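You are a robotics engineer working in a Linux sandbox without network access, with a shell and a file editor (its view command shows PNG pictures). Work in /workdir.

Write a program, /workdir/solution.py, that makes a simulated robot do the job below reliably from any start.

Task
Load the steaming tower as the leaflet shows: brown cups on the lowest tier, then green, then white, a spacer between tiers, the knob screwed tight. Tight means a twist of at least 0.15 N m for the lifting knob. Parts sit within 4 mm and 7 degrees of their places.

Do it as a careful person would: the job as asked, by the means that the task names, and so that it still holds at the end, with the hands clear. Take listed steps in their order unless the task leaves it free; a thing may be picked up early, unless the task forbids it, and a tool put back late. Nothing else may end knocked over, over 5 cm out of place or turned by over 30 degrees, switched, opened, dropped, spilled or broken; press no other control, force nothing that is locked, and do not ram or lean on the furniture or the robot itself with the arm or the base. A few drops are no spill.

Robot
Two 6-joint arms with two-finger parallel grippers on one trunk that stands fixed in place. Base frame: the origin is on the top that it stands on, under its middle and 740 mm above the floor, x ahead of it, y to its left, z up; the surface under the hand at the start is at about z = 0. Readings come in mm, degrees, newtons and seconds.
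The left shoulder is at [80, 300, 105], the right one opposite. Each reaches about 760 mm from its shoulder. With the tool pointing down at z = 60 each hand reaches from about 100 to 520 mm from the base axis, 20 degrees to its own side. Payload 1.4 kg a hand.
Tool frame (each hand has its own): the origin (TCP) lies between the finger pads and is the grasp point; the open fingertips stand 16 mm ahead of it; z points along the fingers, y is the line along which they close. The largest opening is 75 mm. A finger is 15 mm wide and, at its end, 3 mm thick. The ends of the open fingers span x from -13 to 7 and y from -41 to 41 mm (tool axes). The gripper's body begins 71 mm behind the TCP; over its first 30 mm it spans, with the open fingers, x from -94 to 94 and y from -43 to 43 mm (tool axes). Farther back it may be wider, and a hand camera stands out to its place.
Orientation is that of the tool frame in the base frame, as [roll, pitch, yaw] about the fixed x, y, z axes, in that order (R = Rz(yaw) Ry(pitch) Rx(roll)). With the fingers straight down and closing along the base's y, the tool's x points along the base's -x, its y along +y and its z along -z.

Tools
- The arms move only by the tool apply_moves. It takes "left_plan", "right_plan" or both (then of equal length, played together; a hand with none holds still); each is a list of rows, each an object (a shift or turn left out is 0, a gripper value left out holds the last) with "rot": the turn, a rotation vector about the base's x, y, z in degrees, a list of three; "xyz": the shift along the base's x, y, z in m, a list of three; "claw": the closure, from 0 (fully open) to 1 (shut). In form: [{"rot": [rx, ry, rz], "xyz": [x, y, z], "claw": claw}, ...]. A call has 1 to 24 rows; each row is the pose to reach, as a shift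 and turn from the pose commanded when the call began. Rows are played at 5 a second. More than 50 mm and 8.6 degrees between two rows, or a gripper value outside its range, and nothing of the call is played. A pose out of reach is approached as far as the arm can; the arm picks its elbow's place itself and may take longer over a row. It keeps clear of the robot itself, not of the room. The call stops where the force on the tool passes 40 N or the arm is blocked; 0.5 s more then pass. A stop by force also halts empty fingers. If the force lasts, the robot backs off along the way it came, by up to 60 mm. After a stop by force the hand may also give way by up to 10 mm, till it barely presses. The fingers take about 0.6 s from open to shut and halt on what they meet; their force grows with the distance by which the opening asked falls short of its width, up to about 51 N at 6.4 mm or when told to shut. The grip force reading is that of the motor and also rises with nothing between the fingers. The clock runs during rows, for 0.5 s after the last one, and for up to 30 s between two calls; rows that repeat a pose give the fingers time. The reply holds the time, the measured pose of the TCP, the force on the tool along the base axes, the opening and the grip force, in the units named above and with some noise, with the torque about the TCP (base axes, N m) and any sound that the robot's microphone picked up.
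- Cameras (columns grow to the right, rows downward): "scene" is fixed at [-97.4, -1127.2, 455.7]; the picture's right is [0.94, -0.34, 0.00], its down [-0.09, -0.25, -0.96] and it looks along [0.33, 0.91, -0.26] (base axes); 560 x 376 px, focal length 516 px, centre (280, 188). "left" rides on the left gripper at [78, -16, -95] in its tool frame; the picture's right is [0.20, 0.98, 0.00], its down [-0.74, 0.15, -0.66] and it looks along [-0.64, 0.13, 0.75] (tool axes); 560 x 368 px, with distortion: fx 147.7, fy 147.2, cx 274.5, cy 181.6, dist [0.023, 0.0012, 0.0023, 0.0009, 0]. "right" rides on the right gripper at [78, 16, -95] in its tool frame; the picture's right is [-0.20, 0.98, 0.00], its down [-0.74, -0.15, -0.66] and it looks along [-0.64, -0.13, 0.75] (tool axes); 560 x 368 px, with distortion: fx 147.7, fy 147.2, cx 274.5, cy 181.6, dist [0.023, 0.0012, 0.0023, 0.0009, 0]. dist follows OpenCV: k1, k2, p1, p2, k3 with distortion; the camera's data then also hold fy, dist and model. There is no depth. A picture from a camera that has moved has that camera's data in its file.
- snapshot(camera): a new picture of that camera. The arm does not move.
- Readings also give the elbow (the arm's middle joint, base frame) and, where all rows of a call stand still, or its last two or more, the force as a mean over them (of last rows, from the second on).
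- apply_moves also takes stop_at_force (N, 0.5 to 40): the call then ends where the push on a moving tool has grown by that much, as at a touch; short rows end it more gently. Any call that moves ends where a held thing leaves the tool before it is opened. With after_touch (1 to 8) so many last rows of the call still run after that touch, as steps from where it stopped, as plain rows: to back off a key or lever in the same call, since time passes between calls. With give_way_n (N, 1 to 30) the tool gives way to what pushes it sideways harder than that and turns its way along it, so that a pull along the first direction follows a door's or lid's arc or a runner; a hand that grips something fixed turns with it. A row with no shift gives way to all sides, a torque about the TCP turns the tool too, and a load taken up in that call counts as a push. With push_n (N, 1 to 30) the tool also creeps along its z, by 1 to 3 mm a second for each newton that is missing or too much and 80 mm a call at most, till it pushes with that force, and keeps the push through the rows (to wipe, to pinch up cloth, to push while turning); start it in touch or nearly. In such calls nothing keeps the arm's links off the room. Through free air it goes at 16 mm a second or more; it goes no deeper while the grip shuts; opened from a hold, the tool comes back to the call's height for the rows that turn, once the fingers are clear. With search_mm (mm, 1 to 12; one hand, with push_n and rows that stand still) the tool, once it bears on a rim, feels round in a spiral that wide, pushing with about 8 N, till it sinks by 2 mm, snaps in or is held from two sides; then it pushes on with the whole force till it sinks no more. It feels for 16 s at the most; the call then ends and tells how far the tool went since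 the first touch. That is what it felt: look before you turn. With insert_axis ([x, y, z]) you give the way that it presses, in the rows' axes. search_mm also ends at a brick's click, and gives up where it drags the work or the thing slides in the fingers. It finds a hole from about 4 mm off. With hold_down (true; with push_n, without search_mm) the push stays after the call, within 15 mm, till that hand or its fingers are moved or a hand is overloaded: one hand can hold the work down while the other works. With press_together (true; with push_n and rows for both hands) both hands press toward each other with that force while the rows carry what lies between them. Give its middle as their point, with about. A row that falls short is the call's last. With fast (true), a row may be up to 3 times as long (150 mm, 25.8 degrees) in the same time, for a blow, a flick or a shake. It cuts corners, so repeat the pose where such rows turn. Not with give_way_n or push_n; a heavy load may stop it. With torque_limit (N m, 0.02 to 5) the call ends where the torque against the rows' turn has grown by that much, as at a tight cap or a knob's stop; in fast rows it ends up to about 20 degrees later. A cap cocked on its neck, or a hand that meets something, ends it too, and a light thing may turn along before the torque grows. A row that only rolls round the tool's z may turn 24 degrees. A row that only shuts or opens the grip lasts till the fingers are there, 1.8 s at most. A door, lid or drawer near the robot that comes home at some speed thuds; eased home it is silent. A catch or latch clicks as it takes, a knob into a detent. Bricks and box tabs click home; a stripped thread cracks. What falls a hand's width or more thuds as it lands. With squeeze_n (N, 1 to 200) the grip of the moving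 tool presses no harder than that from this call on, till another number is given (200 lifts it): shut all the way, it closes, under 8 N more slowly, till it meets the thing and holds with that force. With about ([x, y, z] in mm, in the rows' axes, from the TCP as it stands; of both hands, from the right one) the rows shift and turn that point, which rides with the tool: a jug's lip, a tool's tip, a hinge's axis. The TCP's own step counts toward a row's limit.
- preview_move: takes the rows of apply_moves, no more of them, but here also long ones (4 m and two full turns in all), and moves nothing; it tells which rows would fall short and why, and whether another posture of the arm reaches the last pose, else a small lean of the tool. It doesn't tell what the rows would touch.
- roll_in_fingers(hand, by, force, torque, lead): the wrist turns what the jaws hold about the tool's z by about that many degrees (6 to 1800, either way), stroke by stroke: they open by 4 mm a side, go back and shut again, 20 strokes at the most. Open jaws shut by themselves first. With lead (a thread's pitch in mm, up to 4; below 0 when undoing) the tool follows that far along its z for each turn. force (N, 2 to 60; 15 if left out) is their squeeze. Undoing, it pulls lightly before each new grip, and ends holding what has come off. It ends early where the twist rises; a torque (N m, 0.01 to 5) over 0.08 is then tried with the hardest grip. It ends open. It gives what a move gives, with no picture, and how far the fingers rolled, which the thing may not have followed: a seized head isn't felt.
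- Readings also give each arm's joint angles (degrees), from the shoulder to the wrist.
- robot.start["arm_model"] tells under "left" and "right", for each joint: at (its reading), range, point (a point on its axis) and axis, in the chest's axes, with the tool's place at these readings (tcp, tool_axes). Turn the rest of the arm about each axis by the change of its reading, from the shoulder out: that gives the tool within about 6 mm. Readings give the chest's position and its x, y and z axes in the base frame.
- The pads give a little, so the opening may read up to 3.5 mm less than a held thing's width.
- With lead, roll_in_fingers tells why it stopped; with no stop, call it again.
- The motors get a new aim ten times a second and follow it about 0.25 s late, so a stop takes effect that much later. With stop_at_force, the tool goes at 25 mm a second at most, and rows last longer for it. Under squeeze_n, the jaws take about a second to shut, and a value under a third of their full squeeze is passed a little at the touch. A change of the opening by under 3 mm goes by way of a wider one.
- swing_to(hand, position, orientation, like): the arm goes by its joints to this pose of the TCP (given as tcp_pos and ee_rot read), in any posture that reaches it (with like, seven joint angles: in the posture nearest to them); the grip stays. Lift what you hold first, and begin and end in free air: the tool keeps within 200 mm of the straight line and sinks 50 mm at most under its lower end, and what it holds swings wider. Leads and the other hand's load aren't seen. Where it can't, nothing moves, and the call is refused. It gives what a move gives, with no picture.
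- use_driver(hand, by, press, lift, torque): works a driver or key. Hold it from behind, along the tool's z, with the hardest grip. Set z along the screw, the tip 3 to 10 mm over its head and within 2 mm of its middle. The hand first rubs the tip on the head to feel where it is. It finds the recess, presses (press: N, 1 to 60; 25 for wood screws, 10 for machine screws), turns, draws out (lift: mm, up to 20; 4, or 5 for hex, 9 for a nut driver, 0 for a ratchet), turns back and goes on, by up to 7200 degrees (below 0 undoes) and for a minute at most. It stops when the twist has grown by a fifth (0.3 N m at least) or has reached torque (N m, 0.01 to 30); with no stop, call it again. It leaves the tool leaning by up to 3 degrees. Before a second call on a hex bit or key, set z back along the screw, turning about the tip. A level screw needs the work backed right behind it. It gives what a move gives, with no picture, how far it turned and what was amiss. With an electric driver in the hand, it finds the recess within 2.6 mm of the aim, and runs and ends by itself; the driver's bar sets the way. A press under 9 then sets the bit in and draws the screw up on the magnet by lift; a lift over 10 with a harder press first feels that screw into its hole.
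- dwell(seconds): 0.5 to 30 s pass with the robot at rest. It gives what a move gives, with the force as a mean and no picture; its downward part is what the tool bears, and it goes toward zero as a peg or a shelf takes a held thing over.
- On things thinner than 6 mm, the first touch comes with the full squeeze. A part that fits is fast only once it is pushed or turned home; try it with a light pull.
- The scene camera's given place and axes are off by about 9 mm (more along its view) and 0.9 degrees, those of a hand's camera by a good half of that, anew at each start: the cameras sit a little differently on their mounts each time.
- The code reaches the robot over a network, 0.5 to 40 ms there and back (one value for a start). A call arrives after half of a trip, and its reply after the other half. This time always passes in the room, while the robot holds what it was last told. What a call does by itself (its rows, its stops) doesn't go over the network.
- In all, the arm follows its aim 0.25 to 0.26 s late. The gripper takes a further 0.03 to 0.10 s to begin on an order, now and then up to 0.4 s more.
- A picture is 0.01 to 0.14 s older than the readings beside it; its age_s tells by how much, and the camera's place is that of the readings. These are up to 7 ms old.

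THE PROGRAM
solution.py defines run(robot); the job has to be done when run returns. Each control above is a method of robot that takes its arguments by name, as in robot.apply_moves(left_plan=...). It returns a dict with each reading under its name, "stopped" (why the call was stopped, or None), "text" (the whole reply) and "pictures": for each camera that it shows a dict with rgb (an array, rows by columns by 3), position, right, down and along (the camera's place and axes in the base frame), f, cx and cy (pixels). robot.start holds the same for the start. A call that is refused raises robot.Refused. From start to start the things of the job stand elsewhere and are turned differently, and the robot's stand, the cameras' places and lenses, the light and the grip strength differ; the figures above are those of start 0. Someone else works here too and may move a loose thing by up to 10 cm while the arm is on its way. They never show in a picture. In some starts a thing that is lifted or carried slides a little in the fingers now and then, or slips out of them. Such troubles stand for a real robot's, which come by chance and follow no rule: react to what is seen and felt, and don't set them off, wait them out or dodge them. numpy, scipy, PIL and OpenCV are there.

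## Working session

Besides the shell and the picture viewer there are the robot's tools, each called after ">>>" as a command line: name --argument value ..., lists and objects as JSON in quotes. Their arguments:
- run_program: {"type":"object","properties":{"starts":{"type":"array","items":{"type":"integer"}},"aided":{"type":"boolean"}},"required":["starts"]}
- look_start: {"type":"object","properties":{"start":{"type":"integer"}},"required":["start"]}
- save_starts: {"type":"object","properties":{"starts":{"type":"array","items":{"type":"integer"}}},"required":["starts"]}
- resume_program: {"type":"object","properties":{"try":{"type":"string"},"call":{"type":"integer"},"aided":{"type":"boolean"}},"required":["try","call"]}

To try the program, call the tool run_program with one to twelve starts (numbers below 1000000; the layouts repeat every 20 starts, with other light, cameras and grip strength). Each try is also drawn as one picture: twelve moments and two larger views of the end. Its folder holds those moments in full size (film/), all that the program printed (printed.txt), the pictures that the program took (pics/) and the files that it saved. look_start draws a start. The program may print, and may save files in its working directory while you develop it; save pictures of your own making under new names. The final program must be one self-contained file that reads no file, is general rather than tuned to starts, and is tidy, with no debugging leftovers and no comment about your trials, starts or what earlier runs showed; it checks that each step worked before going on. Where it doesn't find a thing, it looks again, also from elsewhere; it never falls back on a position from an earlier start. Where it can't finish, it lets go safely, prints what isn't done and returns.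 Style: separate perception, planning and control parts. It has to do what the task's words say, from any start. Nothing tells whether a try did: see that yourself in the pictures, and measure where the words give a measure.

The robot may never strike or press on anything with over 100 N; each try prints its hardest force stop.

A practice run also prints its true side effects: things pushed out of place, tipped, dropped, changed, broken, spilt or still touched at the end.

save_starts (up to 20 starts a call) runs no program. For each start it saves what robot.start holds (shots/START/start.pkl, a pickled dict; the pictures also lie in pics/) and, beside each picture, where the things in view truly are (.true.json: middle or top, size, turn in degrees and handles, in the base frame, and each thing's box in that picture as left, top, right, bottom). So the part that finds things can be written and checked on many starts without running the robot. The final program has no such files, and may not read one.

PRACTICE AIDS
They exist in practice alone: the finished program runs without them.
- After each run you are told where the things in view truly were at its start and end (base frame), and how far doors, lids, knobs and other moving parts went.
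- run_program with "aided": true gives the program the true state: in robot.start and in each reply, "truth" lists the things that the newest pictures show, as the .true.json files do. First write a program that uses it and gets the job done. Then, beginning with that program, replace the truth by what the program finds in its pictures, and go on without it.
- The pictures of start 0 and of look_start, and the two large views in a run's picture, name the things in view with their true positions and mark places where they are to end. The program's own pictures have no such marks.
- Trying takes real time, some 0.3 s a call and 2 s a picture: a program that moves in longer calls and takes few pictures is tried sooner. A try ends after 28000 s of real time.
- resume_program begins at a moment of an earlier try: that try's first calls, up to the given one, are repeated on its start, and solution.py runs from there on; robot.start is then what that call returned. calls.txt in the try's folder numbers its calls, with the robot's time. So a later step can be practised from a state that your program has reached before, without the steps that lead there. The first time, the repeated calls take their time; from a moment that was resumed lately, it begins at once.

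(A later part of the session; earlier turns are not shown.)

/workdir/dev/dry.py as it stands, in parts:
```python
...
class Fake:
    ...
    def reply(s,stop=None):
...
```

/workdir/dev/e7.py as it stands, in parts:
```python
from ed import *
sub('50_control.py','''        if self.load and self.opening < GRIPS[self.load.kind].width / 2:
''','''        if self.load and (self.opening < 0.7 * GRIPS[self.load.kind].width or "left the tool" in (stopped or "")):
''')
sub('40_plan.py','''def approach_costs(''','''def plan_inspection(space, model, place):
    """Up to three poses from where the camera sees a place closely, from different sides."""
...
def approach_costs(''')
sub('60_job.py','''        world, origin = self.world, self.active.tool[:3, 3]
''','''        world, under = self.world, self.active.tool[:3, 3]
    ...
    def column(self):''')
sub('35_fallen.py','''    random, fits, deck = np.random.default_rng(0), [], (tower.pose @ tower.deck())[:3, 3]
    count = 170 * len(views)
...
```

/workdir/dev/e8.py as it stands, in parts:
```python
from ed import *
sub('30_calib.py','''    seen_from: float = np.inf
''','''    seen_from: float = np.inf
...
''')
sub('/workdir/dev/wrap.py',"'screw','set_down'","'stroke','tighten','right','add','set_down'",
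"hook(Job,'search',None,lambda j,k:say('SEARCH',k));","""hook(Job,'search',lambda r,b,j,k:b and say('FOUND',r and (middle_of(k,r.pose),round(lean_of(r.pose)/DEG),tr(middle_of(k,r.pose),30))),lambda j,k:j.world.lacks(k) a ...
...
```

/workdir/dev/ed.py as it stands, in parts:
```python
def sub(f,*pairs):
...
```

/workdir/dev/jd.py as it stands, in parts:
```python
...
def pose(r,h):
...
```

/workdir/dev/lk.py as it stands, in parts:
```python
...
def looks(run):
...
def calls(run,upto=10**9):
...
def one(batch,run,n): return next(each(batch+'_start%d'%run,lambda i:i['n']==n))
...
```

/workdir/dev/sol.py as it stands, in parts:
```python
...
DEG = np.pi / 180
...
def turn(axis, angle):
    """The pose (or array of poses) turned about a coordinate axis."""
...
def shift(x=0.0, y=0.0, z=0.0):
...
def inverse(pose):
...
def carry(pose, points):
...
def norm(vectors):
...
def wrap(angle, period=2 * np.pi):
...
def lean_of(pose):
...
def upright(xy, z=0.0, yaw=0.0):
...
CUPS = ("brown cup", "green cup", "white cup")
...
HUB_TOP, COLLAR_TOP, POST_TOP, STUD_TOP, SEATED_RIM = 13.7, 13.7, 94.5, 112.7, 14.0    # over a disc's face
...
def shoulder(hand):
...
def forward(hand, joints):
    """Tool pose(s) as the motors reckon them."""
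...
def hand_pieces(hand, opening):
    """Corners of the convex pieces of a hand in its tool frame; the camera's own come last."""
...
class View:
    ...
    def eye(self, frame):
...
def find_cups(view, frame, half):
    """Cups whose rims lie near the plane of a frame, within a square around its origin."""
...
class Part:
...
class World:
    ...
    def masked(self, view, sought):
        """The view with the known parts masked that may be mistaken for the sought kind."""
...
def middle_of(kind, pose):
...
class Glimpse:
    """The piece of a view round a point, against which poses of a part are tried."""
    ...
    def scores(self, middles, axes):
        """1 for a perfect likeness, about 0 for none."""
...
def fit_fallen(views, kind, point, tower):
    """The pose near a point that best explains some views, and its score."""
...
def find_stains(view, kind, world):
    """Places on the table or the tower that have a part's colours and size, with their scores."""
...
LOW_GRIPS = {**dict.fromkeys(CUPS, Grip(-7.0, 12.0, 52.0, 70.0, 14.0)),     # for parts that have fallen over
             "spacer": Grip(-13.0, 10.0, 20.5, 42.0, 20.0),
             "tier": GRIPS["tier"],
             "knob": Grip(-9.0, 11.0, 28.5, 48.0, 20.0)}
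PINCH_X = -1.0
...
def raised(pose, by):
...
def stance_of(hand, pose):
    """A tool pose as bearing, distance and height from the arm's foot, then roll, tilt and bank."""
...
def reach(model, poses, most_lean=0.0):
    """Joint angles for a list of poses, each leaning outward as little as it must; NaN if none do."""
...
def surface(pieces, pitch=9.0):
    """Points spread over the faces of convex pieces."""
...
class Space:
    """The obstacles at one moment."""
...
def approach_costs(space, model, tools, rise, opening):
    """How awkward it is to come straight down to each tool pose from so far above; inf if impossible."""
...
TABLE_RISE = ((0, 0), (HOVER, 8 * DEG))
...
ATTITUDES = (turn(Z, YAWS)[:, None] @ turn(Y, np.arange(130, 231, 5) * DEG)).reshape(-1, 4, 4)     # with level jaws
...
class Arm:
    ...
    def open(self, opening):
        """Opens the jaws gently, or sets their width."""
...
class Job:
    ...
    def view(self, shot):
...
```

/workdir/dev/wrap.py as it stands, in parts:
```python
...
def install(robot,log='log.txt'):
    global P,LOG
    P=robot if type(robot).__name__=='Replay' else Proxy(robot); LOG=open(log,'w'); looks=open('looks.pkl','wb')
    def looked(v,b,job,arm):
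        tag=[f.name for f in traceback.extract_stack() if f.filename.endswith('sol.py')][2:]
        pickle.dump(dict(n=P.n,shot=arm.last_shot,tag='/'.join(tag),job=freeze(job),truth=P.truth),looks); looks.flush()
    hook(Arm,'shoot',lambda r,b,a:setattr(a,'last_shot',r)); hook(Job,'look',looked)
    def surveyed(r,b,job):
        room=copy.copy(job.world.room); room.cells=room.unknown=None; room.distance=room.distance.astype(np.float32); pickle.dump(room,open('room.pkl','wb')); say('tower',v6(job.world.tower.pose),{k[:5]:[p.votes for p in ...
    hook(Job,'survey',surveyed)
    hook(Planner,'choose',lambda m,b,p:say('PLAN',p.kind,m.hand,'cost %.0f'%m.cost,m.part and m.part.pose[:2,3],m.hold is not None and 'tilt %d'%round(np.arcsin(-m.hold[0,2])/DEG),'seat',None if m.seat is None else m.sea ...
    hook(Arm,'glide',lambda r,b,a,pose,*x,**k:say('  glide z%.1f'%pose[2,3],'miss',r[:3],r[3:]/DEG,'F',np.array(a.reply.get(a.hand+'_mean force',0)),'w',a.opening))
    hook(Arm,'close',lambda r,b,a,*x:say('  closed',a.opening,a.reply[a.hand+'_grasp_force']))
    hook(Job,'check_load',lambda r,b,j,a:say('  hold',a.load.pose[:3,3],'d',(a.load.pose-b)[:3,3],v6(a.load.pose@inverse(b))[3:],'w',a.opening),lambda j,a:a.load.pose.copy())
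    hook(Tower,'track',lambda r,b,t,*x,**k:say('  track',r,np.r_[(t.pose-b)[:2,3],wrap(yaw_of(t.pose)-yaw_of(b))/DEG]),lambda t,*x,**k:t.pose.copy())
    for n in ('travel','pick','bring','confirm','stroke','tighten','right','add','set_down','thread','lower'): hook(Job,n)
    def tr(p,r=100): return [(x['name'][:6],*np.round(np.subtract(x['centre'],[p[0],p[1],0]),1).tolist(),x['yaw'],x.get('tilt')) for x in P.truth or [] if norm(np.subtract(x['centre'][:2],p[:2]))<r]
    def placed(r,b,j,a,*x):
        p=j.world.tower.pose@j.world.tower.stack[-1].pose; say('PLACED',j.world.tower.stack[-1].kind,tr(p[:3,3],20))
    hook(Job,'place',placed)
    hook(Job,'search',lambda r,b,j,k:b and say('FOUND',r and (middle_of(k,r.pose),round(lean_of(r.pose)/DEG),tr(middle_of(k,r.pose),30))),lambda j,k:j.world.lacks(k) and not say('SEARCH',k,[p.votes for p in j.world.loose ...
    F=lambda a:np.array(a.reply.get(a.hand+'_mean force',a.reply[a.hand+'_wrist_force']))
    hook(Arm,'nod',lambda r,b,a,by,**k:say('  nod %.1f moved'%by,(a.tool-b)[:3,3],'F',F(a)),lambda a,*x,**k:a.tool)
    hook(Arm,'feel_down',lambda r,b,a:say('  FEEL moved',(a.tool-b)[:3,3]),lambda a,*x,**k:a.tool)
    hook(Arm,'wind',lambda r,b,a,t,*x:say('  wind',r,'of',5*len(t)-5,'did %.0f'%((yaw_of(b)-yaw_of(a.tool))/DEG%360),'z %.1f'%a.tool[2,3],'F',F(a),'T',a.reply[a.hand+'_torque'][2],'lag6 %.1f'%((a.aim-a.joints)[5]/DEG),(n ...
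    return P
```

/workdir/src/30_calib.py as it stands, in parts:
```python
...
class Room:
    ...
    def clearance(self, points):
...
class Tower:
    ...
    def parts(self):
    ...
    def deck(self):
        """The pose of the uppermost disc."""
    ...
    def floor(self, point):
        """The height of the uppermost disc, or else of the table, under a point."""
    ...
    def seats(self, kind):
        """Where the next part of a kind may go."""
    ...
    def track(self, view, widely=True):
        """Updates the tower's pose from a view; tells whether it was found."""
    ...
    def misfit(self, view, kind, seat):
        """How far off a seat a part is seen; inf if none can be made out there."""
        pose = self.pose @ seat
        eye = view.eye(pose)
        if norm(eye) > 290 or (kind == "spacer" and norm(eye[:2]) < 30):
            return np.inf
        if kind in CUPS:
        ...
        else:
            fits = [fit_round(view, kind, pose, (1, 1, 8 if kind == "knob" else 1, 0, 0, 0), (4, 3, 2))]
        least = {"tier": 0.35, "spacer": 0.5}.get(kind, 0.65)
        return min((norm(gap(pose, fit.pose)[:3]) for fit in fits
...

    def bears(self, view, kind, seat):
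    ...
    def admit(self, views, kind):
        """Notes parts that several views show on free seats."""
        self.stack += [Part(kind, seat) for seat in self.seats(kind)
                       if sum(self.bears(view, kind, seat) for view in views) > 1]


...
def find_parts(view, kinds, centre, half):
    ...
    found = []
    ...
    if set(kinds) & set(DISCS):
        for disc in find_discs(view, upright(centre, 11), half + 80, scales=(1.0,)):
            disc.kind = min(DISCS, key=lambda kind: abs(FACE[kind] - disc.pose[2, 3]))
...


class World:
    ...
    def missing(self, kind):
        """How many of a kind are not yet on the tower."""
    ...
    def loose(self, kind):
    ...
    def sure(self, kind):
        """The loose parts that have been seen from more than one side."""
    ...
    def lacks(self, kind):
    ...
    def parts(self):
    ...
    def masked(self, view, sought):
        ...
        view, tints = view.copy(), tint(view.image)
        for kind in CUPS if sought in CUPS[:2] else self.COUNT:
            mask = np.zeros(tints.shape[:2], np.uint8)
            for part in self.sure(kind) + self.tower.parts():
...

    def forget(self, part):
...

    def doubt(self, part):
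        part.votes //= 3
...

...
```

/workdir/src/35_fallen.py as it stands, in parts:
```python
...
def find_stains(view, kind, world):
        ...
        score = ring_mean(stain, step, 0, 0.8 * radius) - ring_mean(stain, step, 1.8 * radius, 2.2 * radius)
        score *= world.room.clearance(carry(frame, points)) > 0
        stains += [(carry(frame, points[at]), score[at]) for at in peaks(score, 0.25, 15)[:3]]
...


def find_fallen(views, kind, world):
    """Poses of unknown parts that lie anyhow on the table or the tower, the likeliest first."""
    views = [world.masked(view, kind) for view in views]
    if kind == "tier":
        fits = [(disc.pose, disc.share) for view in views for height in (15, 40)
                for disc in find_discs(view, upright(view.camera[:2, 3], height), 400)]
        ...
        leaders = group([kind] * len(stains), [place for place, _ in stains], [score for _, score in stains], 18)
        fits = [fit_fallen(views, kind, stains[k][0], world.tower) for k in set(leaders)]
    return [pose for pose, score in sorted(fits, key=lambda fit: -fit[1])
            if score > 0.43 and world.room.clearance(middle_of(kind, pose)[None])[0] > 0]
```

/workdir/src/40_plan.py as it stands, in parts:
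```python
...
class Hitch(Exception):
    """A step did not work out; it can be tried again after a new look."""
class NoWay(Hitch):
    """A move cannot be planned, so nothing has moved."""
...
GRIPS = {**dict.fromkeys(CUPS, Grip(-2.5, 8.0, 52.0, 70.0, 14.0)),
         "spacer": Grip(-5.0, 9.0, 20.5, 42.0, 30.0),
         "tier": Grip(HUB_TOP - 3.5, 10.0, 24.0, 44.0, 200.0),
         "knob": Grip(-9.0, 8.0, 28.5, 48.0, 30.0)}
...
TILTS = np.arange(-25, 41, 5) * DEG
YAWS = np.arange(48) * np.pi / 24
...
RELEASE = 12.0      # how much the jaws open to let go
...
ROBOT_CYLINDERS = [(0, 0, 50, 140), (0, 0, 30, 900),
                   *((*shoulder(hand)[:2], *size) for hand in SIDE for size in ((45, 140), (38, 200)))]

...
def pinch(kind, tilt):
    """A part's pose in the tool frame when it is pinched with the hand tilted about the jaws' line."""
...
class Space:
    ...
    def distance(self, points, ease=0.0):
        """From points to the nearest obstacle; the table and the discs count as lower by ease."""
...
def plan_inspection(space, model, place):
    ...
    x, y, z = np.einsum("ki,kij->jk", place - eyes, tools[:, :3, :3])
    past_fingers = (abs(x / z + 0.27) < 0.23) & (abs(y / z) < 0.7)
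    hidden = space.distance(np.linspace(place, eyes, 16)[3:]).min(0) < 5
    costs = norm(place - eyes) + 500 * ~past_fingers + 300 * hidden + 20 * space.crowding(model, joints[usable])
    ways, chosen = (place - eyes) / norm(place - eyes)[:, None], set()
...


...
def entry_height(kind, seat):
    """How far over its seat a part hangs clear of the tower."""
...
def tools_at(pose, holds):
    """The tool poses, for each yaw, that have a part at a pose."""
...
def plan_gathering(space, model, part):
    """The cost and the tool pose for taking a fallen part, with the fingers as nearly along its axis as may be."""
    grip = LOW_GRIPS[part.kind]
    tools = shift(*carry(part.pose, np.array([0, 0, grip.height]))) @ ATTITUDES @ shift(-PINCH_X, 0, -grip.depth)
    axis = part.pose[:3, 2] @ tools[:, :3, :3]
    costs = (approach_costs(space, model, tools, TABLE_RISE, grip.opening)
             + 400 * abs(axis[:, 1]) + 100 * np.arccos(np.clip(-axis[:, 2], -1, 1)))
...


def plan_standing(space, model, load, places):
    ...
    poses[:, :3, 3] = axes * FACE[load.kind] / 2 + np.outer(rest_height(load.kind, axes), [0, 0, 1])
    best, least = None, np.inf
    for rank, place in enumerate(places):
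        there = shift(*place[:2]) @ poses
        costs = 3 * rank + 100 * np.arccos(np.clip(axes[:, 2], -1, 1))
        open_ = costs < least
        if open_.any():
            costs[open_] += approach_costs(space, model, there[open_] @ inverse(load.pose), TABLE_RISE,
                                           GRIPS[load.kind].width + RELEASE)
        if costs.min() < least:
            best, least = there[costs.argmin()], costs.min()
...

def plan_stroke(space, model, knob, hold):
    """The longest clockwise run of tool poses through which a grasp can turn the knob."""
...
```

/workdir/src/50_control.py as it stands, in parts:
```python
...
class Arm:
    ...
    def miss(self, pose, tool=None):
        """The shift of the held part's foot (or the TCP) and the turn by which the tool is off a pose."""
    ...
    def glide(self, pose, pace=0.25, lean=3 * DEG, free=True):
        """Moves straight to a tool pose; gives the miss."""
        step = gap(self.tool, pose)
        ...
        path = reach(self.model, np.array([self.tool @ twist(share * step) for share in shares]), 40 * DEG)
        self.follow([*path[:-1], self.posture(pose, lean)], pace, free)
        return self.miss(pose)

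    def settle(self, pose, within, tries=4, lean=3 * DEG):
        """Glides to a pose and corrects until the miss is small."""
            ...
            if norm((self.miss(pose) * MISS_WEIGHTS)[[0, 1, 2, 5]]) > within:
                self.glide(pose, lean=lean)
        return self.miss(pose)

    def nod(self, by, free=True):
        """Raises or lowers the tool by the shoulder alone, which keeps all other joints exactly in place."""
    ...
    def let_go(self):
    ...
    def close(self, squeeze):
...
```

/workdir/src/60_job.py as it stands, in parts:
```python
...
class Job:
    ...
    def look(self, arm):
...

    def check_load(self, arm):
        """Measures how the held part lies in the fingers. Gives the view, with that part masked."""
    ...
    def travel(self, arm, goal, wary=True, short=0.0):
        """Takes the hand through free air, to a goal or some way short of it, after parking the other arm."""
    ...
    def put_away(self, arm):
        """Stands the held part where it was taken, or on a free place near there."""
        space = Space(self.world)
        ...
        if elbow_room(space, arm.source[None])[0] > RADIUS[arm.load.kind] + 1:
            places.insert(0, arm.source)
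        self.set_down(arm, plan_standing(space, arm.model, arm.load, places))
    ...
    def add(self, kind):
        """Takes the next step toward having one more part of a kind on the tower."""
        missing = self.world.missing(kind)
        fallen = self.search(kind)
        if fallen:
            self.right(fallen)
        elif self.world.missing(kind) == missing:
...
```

View /workdir/v/lk.png

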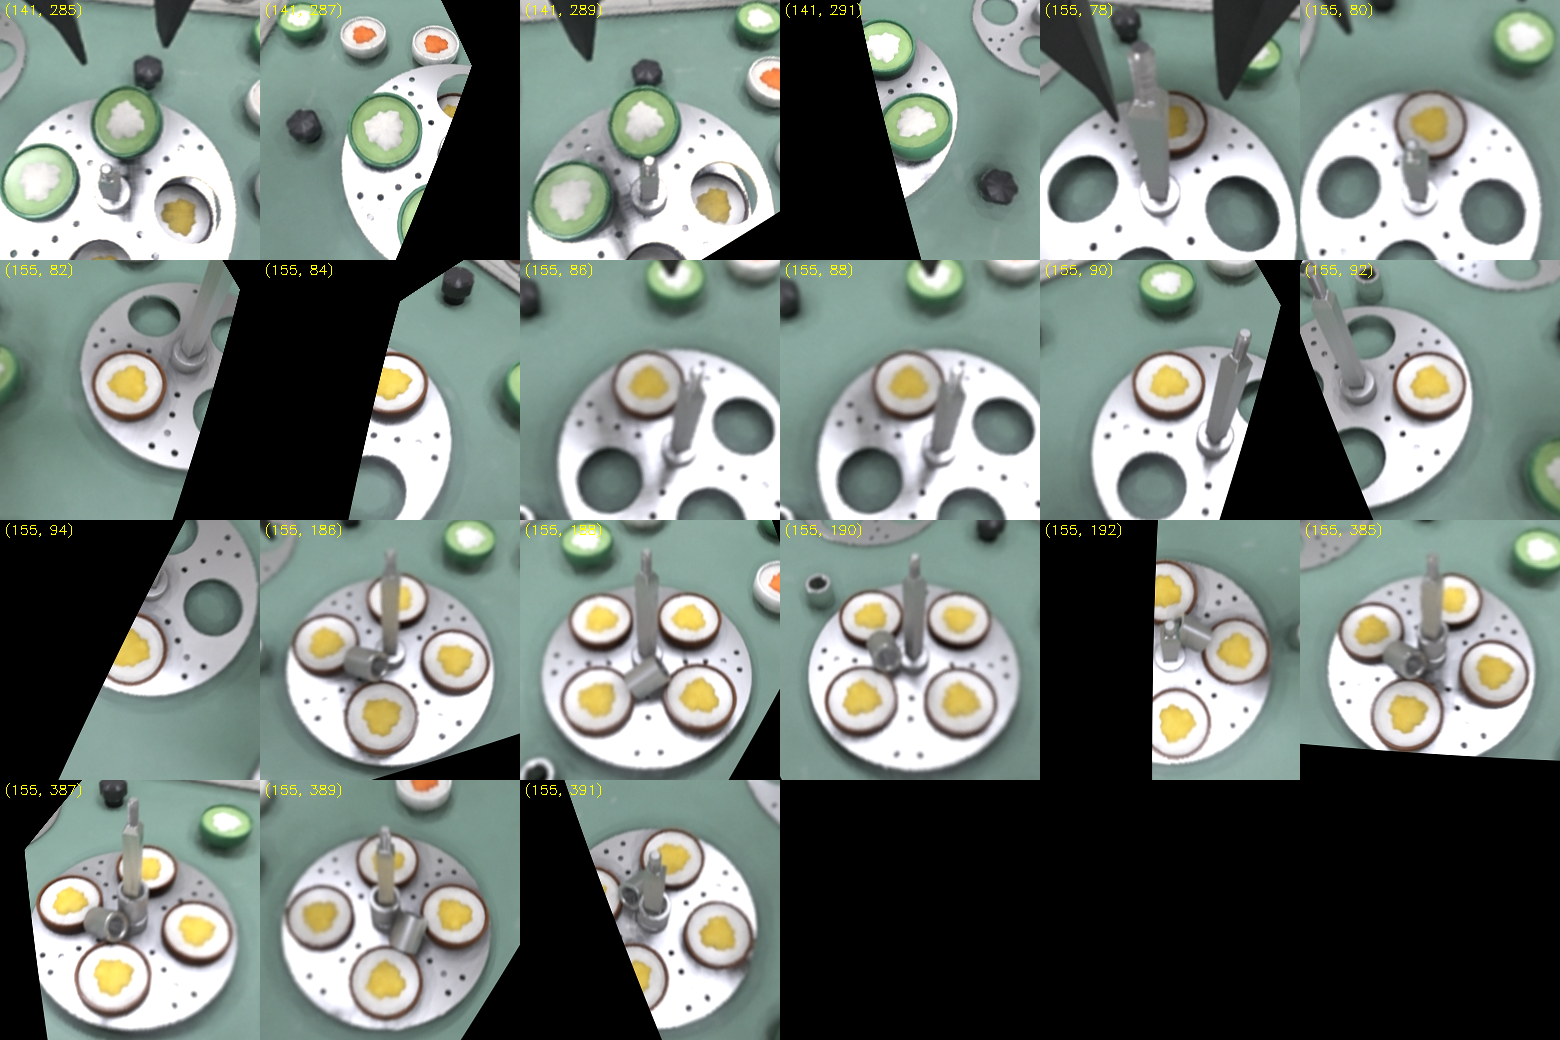

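```bash
cd /workdir/dev; cat > t21.py <<'E'
from lk import *
import sol
def load(r,ns):
    V=[]
    for n in ns:
        l=one('016',r,n); j=l['job']; V.append(j.view(l['shot']))
    j.world.room=pickle.load(open(l['dir']+'/room.pkl','rb')); return j,V
if __name__=='__main__':
    j,V=load(141,(287,289,291)); w=j.world; k=CUPS[1]; M=[w.masked(v,k) for v in V]
    for v in M:
        for p,s in find_stains(v,k,w):
            f,sc=fit_fallen(M,k,p,w.tower); print(p,s,'->',middle_of(k,f),lean_of(f)/DEG,sc,[Glimpse(m,k,middle_of(k,f)).scores(middle_of(k,f)[None],f[None,:3,2]) for m in M])
    for v in V: print([(c.pose[:3,3],lean_of(c.pose)/DEG,c.share) for c in find_cups(v,upright([356,-157],78),30)])
    j,V=load(142,(675,)); w=j.world; sp=Space(w); m=j.models['right']; part=Part(CUPS[2],shift(405,-281,0)@turn(Y,np.pi))
    grip=LOW_GRIPS[part.kind]
    tools = shift(*carry(part.pose, np.array([0, 0, grip.height]))) @ ATTITUDES @ shift(-PINCH_X, 0, -grip.depth)
    c=approach_costs(sp,m,tools,TABLE_RISE,70).reshape(48,-1); print('take',c.min(0))
    print('reach',np.isfinite(reach(m,tools)).all(1).reshape(48,-1).sum(0))
    for h in (20,30,40): print(h,approach_costs(sp,m,raised(tools,h-7),TABLE_RISE,64).reshape(48,-1).min(0))
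    for n in (332,443):
        l=one('016',159,n); a=l['job'].arms['right']; T=forward('right',a.joints); print(a.joints/DEG,stance_of('right',T)/[DEG,1,1,DEG,DEG,DEG])
        for i,pc in enumerate(hand_pieces('right',70)):
            P=carry(T,surface([pc],4)); d=norm((P-shoulder('right'))[:,:2]); q=d.argmin()
            if d[q]<75: print('  ',i,d[q],P[q,2],carry(inverse(T),P[q]))
    C=calls('016_start159',326); print(C[325][2]['text'][:600])
E
python t21.py
```

```text
[ 367.81 -196.79   20.8 ] 0.49343294 -> [ 368.2  -224.26   19.18] 29.389646030325395 0.26222059939914216 [array([0.42]), array([0.41]), array([0.09])]
[ 360.6  -155.99   83.1 ] 0.5351606 -> [ 361.22 -154.52   65.11] 22.748827910196244 0.37403457753197594 [array([0.46]), array([0.44]), array([0.39])]
[ 405.57 -152.88   20.8 ] 0.52317756 -> [ 442.61 -162.28   13.  ] 5.729832627056611e-05 0.42606181056423637 [array([0.42]), array([0.38]), array([0.45])]
[ 363.65 -153.04   83.1 ] 0.5041767 -> [ 360.74 -155.54   65.34] 22.668194051394853 0.375231065866547 [array([0.49]), array([0.46]), array([0.39])]
[ 360.08 -150.52   20.8 ] 0.57667 -> [ 361.12 -154.1    64.44] 16.738175237364295 0.3537175981065295 [array([0.45]), array([0.44]), array([0.36])]
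[ 360.6  -155.99   83.1 ] 0.5995131 -> [ 361.22 -154.52   65.11] 22.748827910196244 0.37403457753197594 [array([0.46]), array([0.44]), array([0.39])]
[(array([ 357.02, -151.19,   79.35]), np.float64(22.665570279870792), np.float64(1.0))]
[(array([ 356.9 , -151.23,   79.47]), np.float64(21.723760725042748), np.float64(0.8541666666666666))]
[]
take [  inf   inf   inf   inf   inf   inf   inf   inf 11.85 10.93  9.98 10.6  11.16 11.68   inf   inf   inf   inf   inf   inf   inf]
reach [24 25 26 27 28 29 30 31 32 32 33 34 34 34 35 29 24 22 20 18 18]
20 [ 7.84  7.85  7.85  7.85  7.83  7.8   7.74  7.66  7.55  7.39  7.19  7.16  7.23  7.3  11.26   inf   inf   inf   inf   inf   inf]
30 [ 7.84  7.05  6.39  6.54  6.67  6.78  6.87  6.95  7.01  7.05  7.08  7.16  7.23  7.3  11.67   inf   inf   inf   inf   inf   inf]
40 [5.14 5.41 5.62 5.35 5.02 4.63 4.21 3.76 3.28 2.81 2.34 2.64 2.92 3.21 3.91 4.28 4.51 4.69 4.82 4.78 4.81]
[ -5.68 -31.51 139.71  70.81   0.67  34.12] [  6.97 103.77  69.4  -46.77   1.2   -0.  ]
   0 71.16711177408422 84.23964210299746 [  7.5 -43.  -15. ]
   1 64.59031254529289 124.23086944199129 [  7.5 -59.  -55. ]
   2 64.28679388705115 139.22757969411396 [  7.5 -59.  -70. ]
   6 72.58706022791887 140.2273603775888 [  7.5 -38.  -71. ]
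[ 32.29 -23.67 134.79  76.58   6.16 -32.68] [  8.88 104.35  84.8   56.42  -9.8   -1.  ]
   3 68.48502345259331 100.11593570157329 [  7.5  43.  -15. ]
   4 65.33785504272709 139.25108451866464 [  7.5  59.  -55. ]
   5 65.63363676651329 141.22160015083986 [  7.5  59.  -57. ]
   9 54.32381750205453 215.2003547044629 [  86.87   31.14 -117.89]
   10 63.455580730573814 207.26781693743249 [  85.   22. -110.]
time_s: 490.1
left_tcp_pos: [202.4, 472.2, 190.8]
left_ee_rot: [-178.8, 6.5, -130.8]
left_wrist_force: [0.6, 0.3, -0.3]
left_torque: [0.02, -0.01, 0.02]
left_width: 34.2
left_grasp_force: 0.0
left_joint angles: [-51.1, -5.1, 0.0, 93.6, 85.1, 88.5, -1.9]
left_elbow: [58.2, 296.5, 368.1]
right_tcp_pos: [162.9, -287.0, 69.1]
right_ee_rot: [-179.8, 1.0, 140.5]
right_wrist_force: [-0.4, 0.5, -0.5]
right_torque: [-0.04, -0.01, -0.01]
right_width: 70.0
right_grasp_force: 0.1
right_joint angles: [-5.4, -31.2, 0.0, 139.7, 70.9, 90.7, 34.2]
right_elbow: [-54.7, -290.5, 332.5]
chest position: [0.1, -0.1,
```

```bash
cd /workdir/dev; cat > t22.py <<'E'
from lk import *
out=[]
for d in sorted(glob.glob('/workdir/runs/01[3456]*')):
    f=open(d+'/calls.pkl','rb'); n=-1
    while 1:
        try: name,kw,r=pickle.load(f); n+=1
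        except Exception: break
        if name!='apply_moves': continue
        h='left' if 'left_plan' in kw else 'right'
        T=shift(*r[h+'_tcp_pos']); T[:3,:3]=Rotation.from_euler('xyz',r[h+'_ee_rot'],degrees=True).as_matrix()
        P=[carry(T,p) for p in hand_pieces(h,r[h+'_width'])]; F=np.vstack(P[:8]); C=np.vstack(P[9:])
        def near(Q): dd=norm((Q-shoulder(h))[:,:2]); return dd.min(),Q[dd.argmin(),2]
        bad='reach' in r['text'] or 'itself' in r['text']
        if bad or near(F)[0]<68 or near(C)[0]<60: out.append((d[-12:],n,bad,np.r_[near(F),near(C),r[h+'_width'],(stance_of(h,T)/[DEG,1,1,DEG,DEG,DEG])[:5]].round().astype(int),[l for l in r['text'].split('\n') if 'reach' in l][:1]))
last=None
for o in out:
    if not(last and last[0]==o[0] and o[1]-last[1]<3 and last[2]==o[2] and abs(o[3]-last[3]).max()<8): print(*o[:4],str(o[4])[:110])
    last=o
E
python t22.py | head -70
```

```text
013_start100 59 False [161 255  56 279  75 -35 172 186   1   6] []
013_start100 84 False [160 255  56 279  64 -28 174 186  -1   7] []
013_start102 338 False [142 263  43 277  36 -27 167 194 -13  12] []
013_start102 399 False [158 254  54 275  51 -15 173 185   0   8] []
013_start104 166 False [154 266  51 283  33   8 173 198   0  10] []
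013_start104 187 True [387 164 336 136  36 -52 437  79  32  22] ["left hand out of reach, approached as far as the arm can: row 1 (row 1: the arm can't take that pose from th
013_start105 59 False [158 254  55 279  75 -23 170 185   3   6] []
013_start105 168 False [122 110  54 253  42 -16 130 125   3 -14] []
013_start105 170 False [118  49  59 195  42 -16 128  63   3 -17] []
013_start105 172 False [120  27  60 173  42 -17 129  41   4 -17] []
013_start105 173 False [119  10  60 157  42 -16 128  24   3 -17] []
013_start105 176 False [118  11  59 157  21 -17 128  25   4 -17] []
013_start105 192 False [131 261  56 284  33  12 171 200 -37   7] []
013_start105 205 False [148 245  58 268  23  15 167 178  10   8] []
013_start106 59 False [159 254  54 278  75 -23 171 185  -2   6] []
013_start106 164 False [155 227  53 228  21 -51 186 164   4  19] []
013_start106 233 False [125 254  47 276  51 -38 161 189 -30   8] []
013_start106 243 False [151 253  55 279  64   1 171 184 -15   5] []
013_start106 350 False [151 249  59 276  23   9 172 179 -19   5] []
013_start106 434 False [151 252  48 277  51 -39 165 184   2   7] []
013_start106 436 False [150 172  56 268  51 -38 156 157   2  -3] []
013_start106 449 False [151 177  54 269  64 -39 157 162   4   0] []
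013_start107 228 False [158 260  56 280  51  -7 174 190  -1   8] []
013_start108 283 False [138 262  50 282  64   7 172 198 -25  10] []
013_start108 400 False [152 250  45 261  64  23 173 185   1  14] []
013_start109 130 False [134 248  58 277  64 -17 169 184  32   4] []
013_start109 225 False [136 265  48 282  64   8 171 200 -24  11] []
013_start109 421 False [134 259  48 282  64 -19 170 199  29   8] []
013_start110 71 False [154 257  52 279  51  21 171 190  -3   8] []
013_start110 180 False [153 266  49 282  33   9 173 198   2  11] []
013_start110 207 False [138 264  46 283  36 -18 169 199 -23  10] []
013_start110 328 False [152 266  48 282  32  11 172 199   0  11] []
013_start110 396 False [ 96  89  60 162  70   0 115  74 -27  -1] []
013_start110 465 False [135 260  53 284  64   2 172 198  29   8] []
013_start110 467 False [151 270  49 283  36 -18 174 204   2  13] []
013_start111 81 False [158 256  55 279  64  28 171 187  -1   7] []
013_start111 83 False [158 251  54 276  75 -28 169 181  -2   5] []
013_start111 109 False [160 257  55 278  64 -30 174 187   0   7] []
013_start111 178 False [150 269  46 284  33  16 171 202   2  12] []
014_start112 55 True [205 253 101 283  75  21 213 184   1   3] ['right hand out of reach, approached as far as the arm can: row 4 (row 4: joint 4 at its end (1 is at the sho
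014_start112 60 False [160 256  54 278  75 -16 173 188  -2   7] []
014_start112 105 False [155 263  49 282  64 -29 172 197  -2  10] []
014_start112 149 False [156 264  50 281  64 -29 173 197  -1  10] []
014_start112 196 False [150 258  43 266  64  29 172 191  -1  15] []
014_start112 278 True [ 377   96  456  148   70  -79  461   36 -115   -1] ["left hand out of reach, approached as far as the arm can: row 1 (row 1: the arm would meet the robot's body;
014_start112 281 True [ 377   96  456  149   70  -79  461   37 -115   -1] ["left hand out of reach, approached as far as the arm can: row 1 (row 1: the arm would meet the robot's body;
014_start112 347 False [154 257  47 270  64  30 173 189  -1  12] []
014_start112 349 False [156 268  50 283  64 -11 173 200   0  11] []
014_start112 541 False [155 250  51 274  64  18 168 180   1   6] []
014_start112 543 False [159 254  55 279  64 -23 171 186  -2   6] []
014_start113 107 False [157 252  53 276  75 -29 169 184   1   7] []
014_start113 131 False [158 254  55 278  64 -26 170 185   1   6] []
014_start114 84 False [160 255  54 278  75 -19 171 186  -1   7] []
014_start114 227 False [154 249  52 273  36 -31 169 180  -2   7] []
014_start114 319 False [139 246  35 245  64  25 169 185  -4  21] []
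014_start114 321 False [160 253  55 278  64 -24 171 184   0   6] []
014_start115 216 False [101 145  59 154  64 -50 120  72 -22   2] []
014_start115 219 False [103 120  59 130  70 -51 121  47 -22   2] []
014_start115 220 True [102 116  58 125  70 -51 119  42 -22   2] ["right hand out of reach, approached as far as the arm can: row 1 (row 1: the arm would meet the robot's body
014_start115 225 True [102 110  58 119  70 -51 121  37 -22   2] ["right hand out of reach, approached as far as the arm can: row 1 (row 1: the arm would meet the robot's body
014_start115 229 False [102 107  58 116  51 -51 121  34 -22   2] []
014_start115 231 False [101 151  58 161  51 -51 120  78 -22   2] []
014_start116 204 True [376 147 320 147  36 -54 420  81  29  18] ["left hand out of reach, approached as far as the arm can: row 1 (row 1: the arm can't take that pose from th
014_start116 345 True [375 193 371 199  36 -54 421 125  52  15] ["left hand out of reach, approached as far as the arm can: row 1 (row 1: the arm can't take that pose from th
014_start116 684 False [149 266  46 282  48   9 170 198   6  11] []
014_start117 59 False [156 253  54 280  75  17 168 185  -4   6] []
014_start117 235 True [379 167 328 145  36 -54 427  82  33  20] ["left hand out of reach, approached as far as the arm can: row 1 (row 1: the arm can't take that pose from th
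014_start118 316 False [156 254  54 274  42  33 173 186  -1   8] []
014_start118 330 False [154 254  51 275  42  27 171 186  -1   9] []
014_start119 228 True [ 62 135  77 183  64   8  99  79 -48   0] ["right hand out of reach, approached as far as the arm can: row 18 (row 18: the arm would meet the robot's boTraceback (most recent call last):
  File "/workdir/dev/t22.py", line 17, in <module>
    if not(last and last[0]==o[0] and o[1]-last[1]<3 and last[2]==o[2] and abs(o[3]-last[3]).max()<8): print(*o[:4],str(o[4])[:110])
                                                                                                       ~~~~~^^^^^^^^^^^^^^^^^^^^^^^^
BrokenPipeError: [Errno 32] Broken pipe
```

```bash
cd /workdir/dev; cat > e9.py <<'E'
from ed import *
sub('30_calib.py','''        eye = view.eye(pose)
        if norm(eye) > 290 or (kind == "spacer" and norm(eye[:2]) < 30):
''','''        if norm(view.eye(pose)) > 290 or kind == "spacer":      # steel on steel shows too faintly
''','(1, 1, 8 if kind == "knob" else 1, 0, 0, 0)','(1, 1, 8, 0, 0, 0)','least = {"tier": 0.35, "spacer": 0.5}.get(kind, 0.65)','least = 0.35 if kind == "tier" else 0.65',
'''        """Notes parts that several views show on free seats."""
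        self.stack += [Part(kind, seat) for seat in self.seats(kind)
                       if sum(self.bears(view, kind, seat) for view in views) > 1]
''','''        """Notes parts that are seen on free seats."""
        enough = 1 if kind in CUPS[:2] else 2
        self.stack += [Part(kind, seat) for seat in self.seats(kind)
                       if sum(self.bears(view, kind, seat) for view in views) >= enough]
''','''        for kind in CUPS if sought in CUPS[:2] else self.COUNT:
''','''        for kind in {"brown cup": CUPS[::2], "green cup": [sought], "knob": []}.get(sought, self.COUNT):
''')
sub('35_fallen.py','score *= world.room.clearance(carry(frame, points)) > 0','score *= world.room.clearance(carry(frame, points) * [1, 1, 0]) > 4',
'world.room.clearance(middle_of(kind, pose)[None])[0] > 0','world.room.clearance(middle_of(kind, pose) * [[1, 1, 0]])[0] > 4',
'''for k in set(leaders)]
''','''for k in set(leaders)]
''','''    views = [world.masked(view, kind) for view in views]
    if kind == "tier":
        fits = [''','''    fits = [(pose, 1) for pose in find_crooked(views, kind, world.tower)]
    views = [world.masked(view, kind) for view in views]
    if kind == "tier":
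        fits += [''','        fits = [fit_fallen(views','        fits += [fit_fallen(views','''                for disc in find_discs''','''                 for disc in find_discs''',
'''def find_fallen(''','''def find_crooked(views, kind, tower):
    """Poses of unknown cups on the uppermost disc on which two views agree."""
    frame = tower.pose @ tower.deck() @ shift(z=SEATED_RIM + 5)
    cups = [[cup.pose for cup in find_cups(view, frame, 100) if cup.kind == kind] for view in views]
    return [one for these, those in itertools.combinations(cups, 2) for one, other in itertools.product(these, those)
            if norm((one - other)[:3, 3]) < 6 and lean_of(inverse(one) @ other) < 14 * DEG
            and one[2, 3] > tower.floor(one[:3, 3]) > 0
            and all(norm((one - part.pose)[:3, 3]) > 15 for part in tower.parts())]


def find_fallen(''')
sub('40_plan.py','((45, 140), (38, 200))','((58, 150), (46, 200))','(abs(x / z + 0.27) < 0.23) & (abs(y / z) < 0.7)','(abs(x / z + 0.38) < 0.14) & (abs(y / z) < 0.5)',
'''    hidden = space.distance(np.linspace(place, eyes, 16)[3:]).min(0) < 5
''','''    hidden = np.clip(1 - space.distance(np.linspace(place, eyes, 16)[3:]).min(0) / 25, 0, 1)
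''','''        costs = 3 * rank + 100 * np.arccos(np.clip(axes[:, 2], -1, 1))
        open_ = costs < least
        if open_.any():
            costs[open_] += approach_costs(space, model, there[open_] @ inverse(load.pose), TABLE_RISE,
                                           GRIPS[load.kind].width + RELEASE)
''','''        costs = approach_costs(space, model, there @ inverse(load.pose), TABLE_RISE, GRIPS[load.kind].opening)
        # A part that is left lying will have to be taken again with the opposite tilt.
        by_yaw = costs.reshape(len(YAWS), -1)
        again = np.minimum(by_yaw[:, ::-1], np.roll(by_yaw, len(YAWS) // 2, axis=0)).ravel()
        costs += 3 * rank + 100 * leans + np.minimum(again, 20) * (leans > 45 * DEG)
''','''    best, least = None, np.inf
    for rank''','''    leans, best, least = np.arccos(np.clip(axes[:, 2], -1, 1)), None, np.inf
    for rank''','''def plan_stroke(''','''def plan_feeling(space, model, tower, seat):
    """A tool pose, in the tower's frame, whose jaws would pinch a spacer on a seat."""
    tools = tools_at(seat, pinch("spacer", TILTS)).reshape(-1, 4, 4)
    rise = ((0, 0), (25, 0), (entry_height("spacer", seat), 6 * DEG))
    costs = approach_costs(space, model, tower.pose @ tools, rise, GRIPS["spacer"].opening)
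    if np.isinf(costs.min()):
        raise NoWay("the post cannot be felt")
    return tools[costs.argmin()]


def plan_stroke(''')
sub('50_control.py','''                self.glide(pose, lean=lean)
        return self.miss(pose)
''','''                self.glide(pose, lean=lean)
        if norm(self.miss(pose)[:3]) > 8:
            raise Hitch("the hand does not get to its place")
''','''        """Moves straight to a tool pose; gives the miss."""''','''        """Moves straight to a tool pose."""''','''pace, free)
        return self.miss(pose)
''','''pace, free)
''')
sub('/workdir/dev/wrap.py',"'miss',r[:3],r[3:]/DEG,'F',np.array(a.reply.get(a.hand+'_mean force',0))","'miss',a.miss(pose)[:3],a.miss(pose)[3:]/DEG,'F',np.array(a.reply.get(a.hand+'_mean force',0))")
sub('60_job.py','''        grip = LOW_GRIPS[part.kind]
''','''        grip = LOW_GRIPS[part.kind]
        for likeness_of_it in set(self.world.loose(part.kind)) - set(self.world.sure(part.kind)):
            self.world.forget(likeness_of_it)
'''.replace('''        for likeness_of_it in set(self.world.loose(part.kind)) - set(self.world.sure(part.kind)):
            self.world.forget(likeness_of_it)
''','''        self.world.forget_unsure(part.kind)
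'''),'''        """Stands the held part where it was taken, or on a free place near there."""''','''        """Stands the held part on a free place near where it was taken."""''','places.insert(0, arm.source)','places.append(arm.source)',
'''        missing = self.world.missing(kind)
        fallen =''','''        missing = self.world.missing(kind)
        if kind == "spacer" and self.world.lacks(kind) and self.world.tower.floor(self.active.tool[:3, 3]):
            self.feel_for_spacer(self.active)
        fallen =''','''    def check_load(self, arm):''','''    def feel_for_spacer(self, arm):
        """Shuts the jaws round the post to tell whether a lost spacer has dropped onto it."""
        tower, grip = self.world.tower, GRIPS["spacer"]
        seat = tower.seats("spacer")[0]
        tool, entry = plan_feeling(Space(self.world), arm.model, tower, seat), entry_height("spacer", seat)
        self.travel(arm, raised(tower.pose @ tool, entry), wary=False)
        arm.open(grip.opening)
        tower.track(self.look(arm), widely=False)
        arm.settle(tower.pose @ tool, 2.0)
        arm.close(8.0)
        if abs(arm.opening - grip.width) < 3:
            tower.stack.append(Part("spacer", seat))
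        arm.let_go()
        arm.glide(raised(tower.pose @ tool, entry), pace=0.4, lean=15 * DEG)

    def check_load(self, arm):''')
sub('30_calib.py','''    def doubt(self''','''    def forget_unsure(self, kind):
        self.candidates = [part for part in self.candidates if part.kind != kind or part.votes > 1]

    def doubt(self''')
E
python e9.py && python build.py; cat > t23.py <<'E'
from t21 import *
j,V=load(141,(287,289,291)); print([(middle_of(CUPS[1],p),lean_of(p)/DEG) for p in find_fallen(V,CUPS[1],j.world)])
j,V=load(155,(188,190,192)); print([(middle_of('spacer',p),lean_of(p)/DEG) for p in find_fallen(V,'spacer',j.world)])
H=np.array([list(map(float,l.split('INSPECTED [')[1].split(']')[0].split())) for l in open('/workdir/runs/016_start155/log.txt') if 'INSPECTED' in l][2:20])
print(np.c_[H[:,:2],j.world.room.clearance(H*[1,1,0])].T.astype(int))
t=j.world.tower; print(stance_of('right',t.pose@plan_feeling(Space(j.world),j.models['right'],t,t.seats('spacer')[0]))/[DEG,1,1,DEG,DEG,DEG])
W={}
for d in sorted(glob.glob('/workdir/runs/01[34]*')):
    r=int(d.split('start')[1])
    if r<120:
        l=pickle.load(open(d+'/looks.pkl','rb')); w=l['job'].world; w.room=pickle.load(open(d+'/room.pkl','rb')); w.tower.stack=[]; W[r]=(w,l['job'].models)
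pickle.dump(W,open('w20.pkl','wb')); print(list(W))
E
python t23.py; (python dry.py 0 10 w20.pkl > /tmp/a.txt 2>&1 & python dry.py 10 20 w20.pkl > /tmp/b.txt 2>&1; wait); cat /tmp/a.txt /tmp/b.txt | grep -v loaded
```

```text
[(array([ 360.62, -154.37,   67.57]), np.float64(22.076164193483496)), (array([ 360.89, -154.81,   64.98]), np.float64(21.0272204140363)), (array([ 360.69, -155.04,   61.64]), np.float64(14.622717383369633)), (array([ 371.52, -149.7 ,   62.1 ]), np.float64(62.53362398302447))]
[]
[[ 302   48    0   -9   25  602    2   76   46   26   72    3  402   16    7    2  -36  322]
 [-123 -393 -254 -418  326  101   56 -204    0 -293  205  251  378 -339  195  -53  312 -156]
 [ 226   -2   27   41    2   25    5    0    2   -2   -1   24    1    5   28    1    7  217]]
[ 30.69 293.08  62.58  80.97 -25.     0.  ]
[100, 101, 102, 103, 104, 105, 106, 107, 108, 109, 110, 111, 112, 113, 114, 115, 116, 117, 118, 119]
Still running in the background as job /tmp/bash_jobs.1000/b5c4ce579a0d (pid 7083).
```

```bash
cat /tmp/bash_jobs.1000/b5c4ce579a0d/rc; cat /tmp/a.txt /tmp/b.txt | tail -60; cd /workdir; wc -l src/*.py
```

```text
The tower is loaded and its knob is tight.
100 17 sim 801 knob 377 calls 432 cpu 64
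The tower is loaded and its knob is tight.
101 17 sim 727 knob 372 calls 418 cpu 40
The tower is loaded and its knob is tight.
102 17 sim 762 knob 371 calls 419 cpu 46
The tower is loaded and its knob is tight.
103 17 sim 796 knob 393 calls 442 cpu 46
The tower is loaded and its knob is tight.
104 17 sim 782 knob 378 calls 438 cpu 45
The tower is loaded and its knob is tight.
105 17 sim 811 knob 368 calls 430 cpu 39
Step 9: no clear way was found.
The tower is loaded and its knob is tight.
106 17 sim 829 knob 369 calls 443 cpu 54
The tower is loaded and its knob is tight.
107 17 sim 738 knob 373 calls 417 cpu 33
The tower is loaded and its knob is tight.
108 17 sim 797 knob 373 calls 429 cpu 46
The tower is loaded and its knob is tight.
109 17 sim 829 knob 365 calls 435 cpu 34
The tower is loaded and its knob is tight.
110 17 sim 816 knob 406 calls 452 cpu 51
The tower is loaded and its knob is tight.
111 17 sim 779 knob 388 calls 432 cpu 47
The tower is loaded and its knob is tight.
112 17 sim 941 knob 379 calls 503 cpu 79
The tower is loaded and its knob is tight.
113 17 sim 800 knob 372 calls 432 cpu 48
The tower is loaded and its knob is tight.
114 17 sim 876 knob 395 calls 467 cpu 51
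Step 13: no clear way was found.
Step 13: no clear way was found.
Step 13: no clear way was found.
Step 13: no clear way was found.
Step 13: no clear way was found.
Step 13: no clear way was found.
Step 13: no clear way was found.
Step 13: no clear way was found.
Step 13: no clear way was found.
Step 13: no clear way was found.
Not done: put on a white cup, put on a white cup, put on a white cup, put on a white cup, put on a knob, tighten the knob.
115 12 sim 303 knob 1 calls 170 cpu 176
The tower is loaded and its knob is tight.
116 17 sim 803 knob 389 calls 442 cpu 40
The tower is loaded and its knob is tight.
117 17 sim 773 knob 374 calls 429 cpu 40
The tower is loaded and its knob is tight.
118 17 sim 793 knob 401 calls 448 cpu 45
   163 src/10_head.py
    67 src/15_model.py
   347 src/20_view.py
   442 src/30_calib.py
   142 src/35_fallen.py
   489 src/40_plan.py
   207 src/50_control.py
   465 src/60_job.py
  2322 totalcat: /tmp/bash_jobs.1000/b5c4ce579a0d/rc: No such file or directory
```

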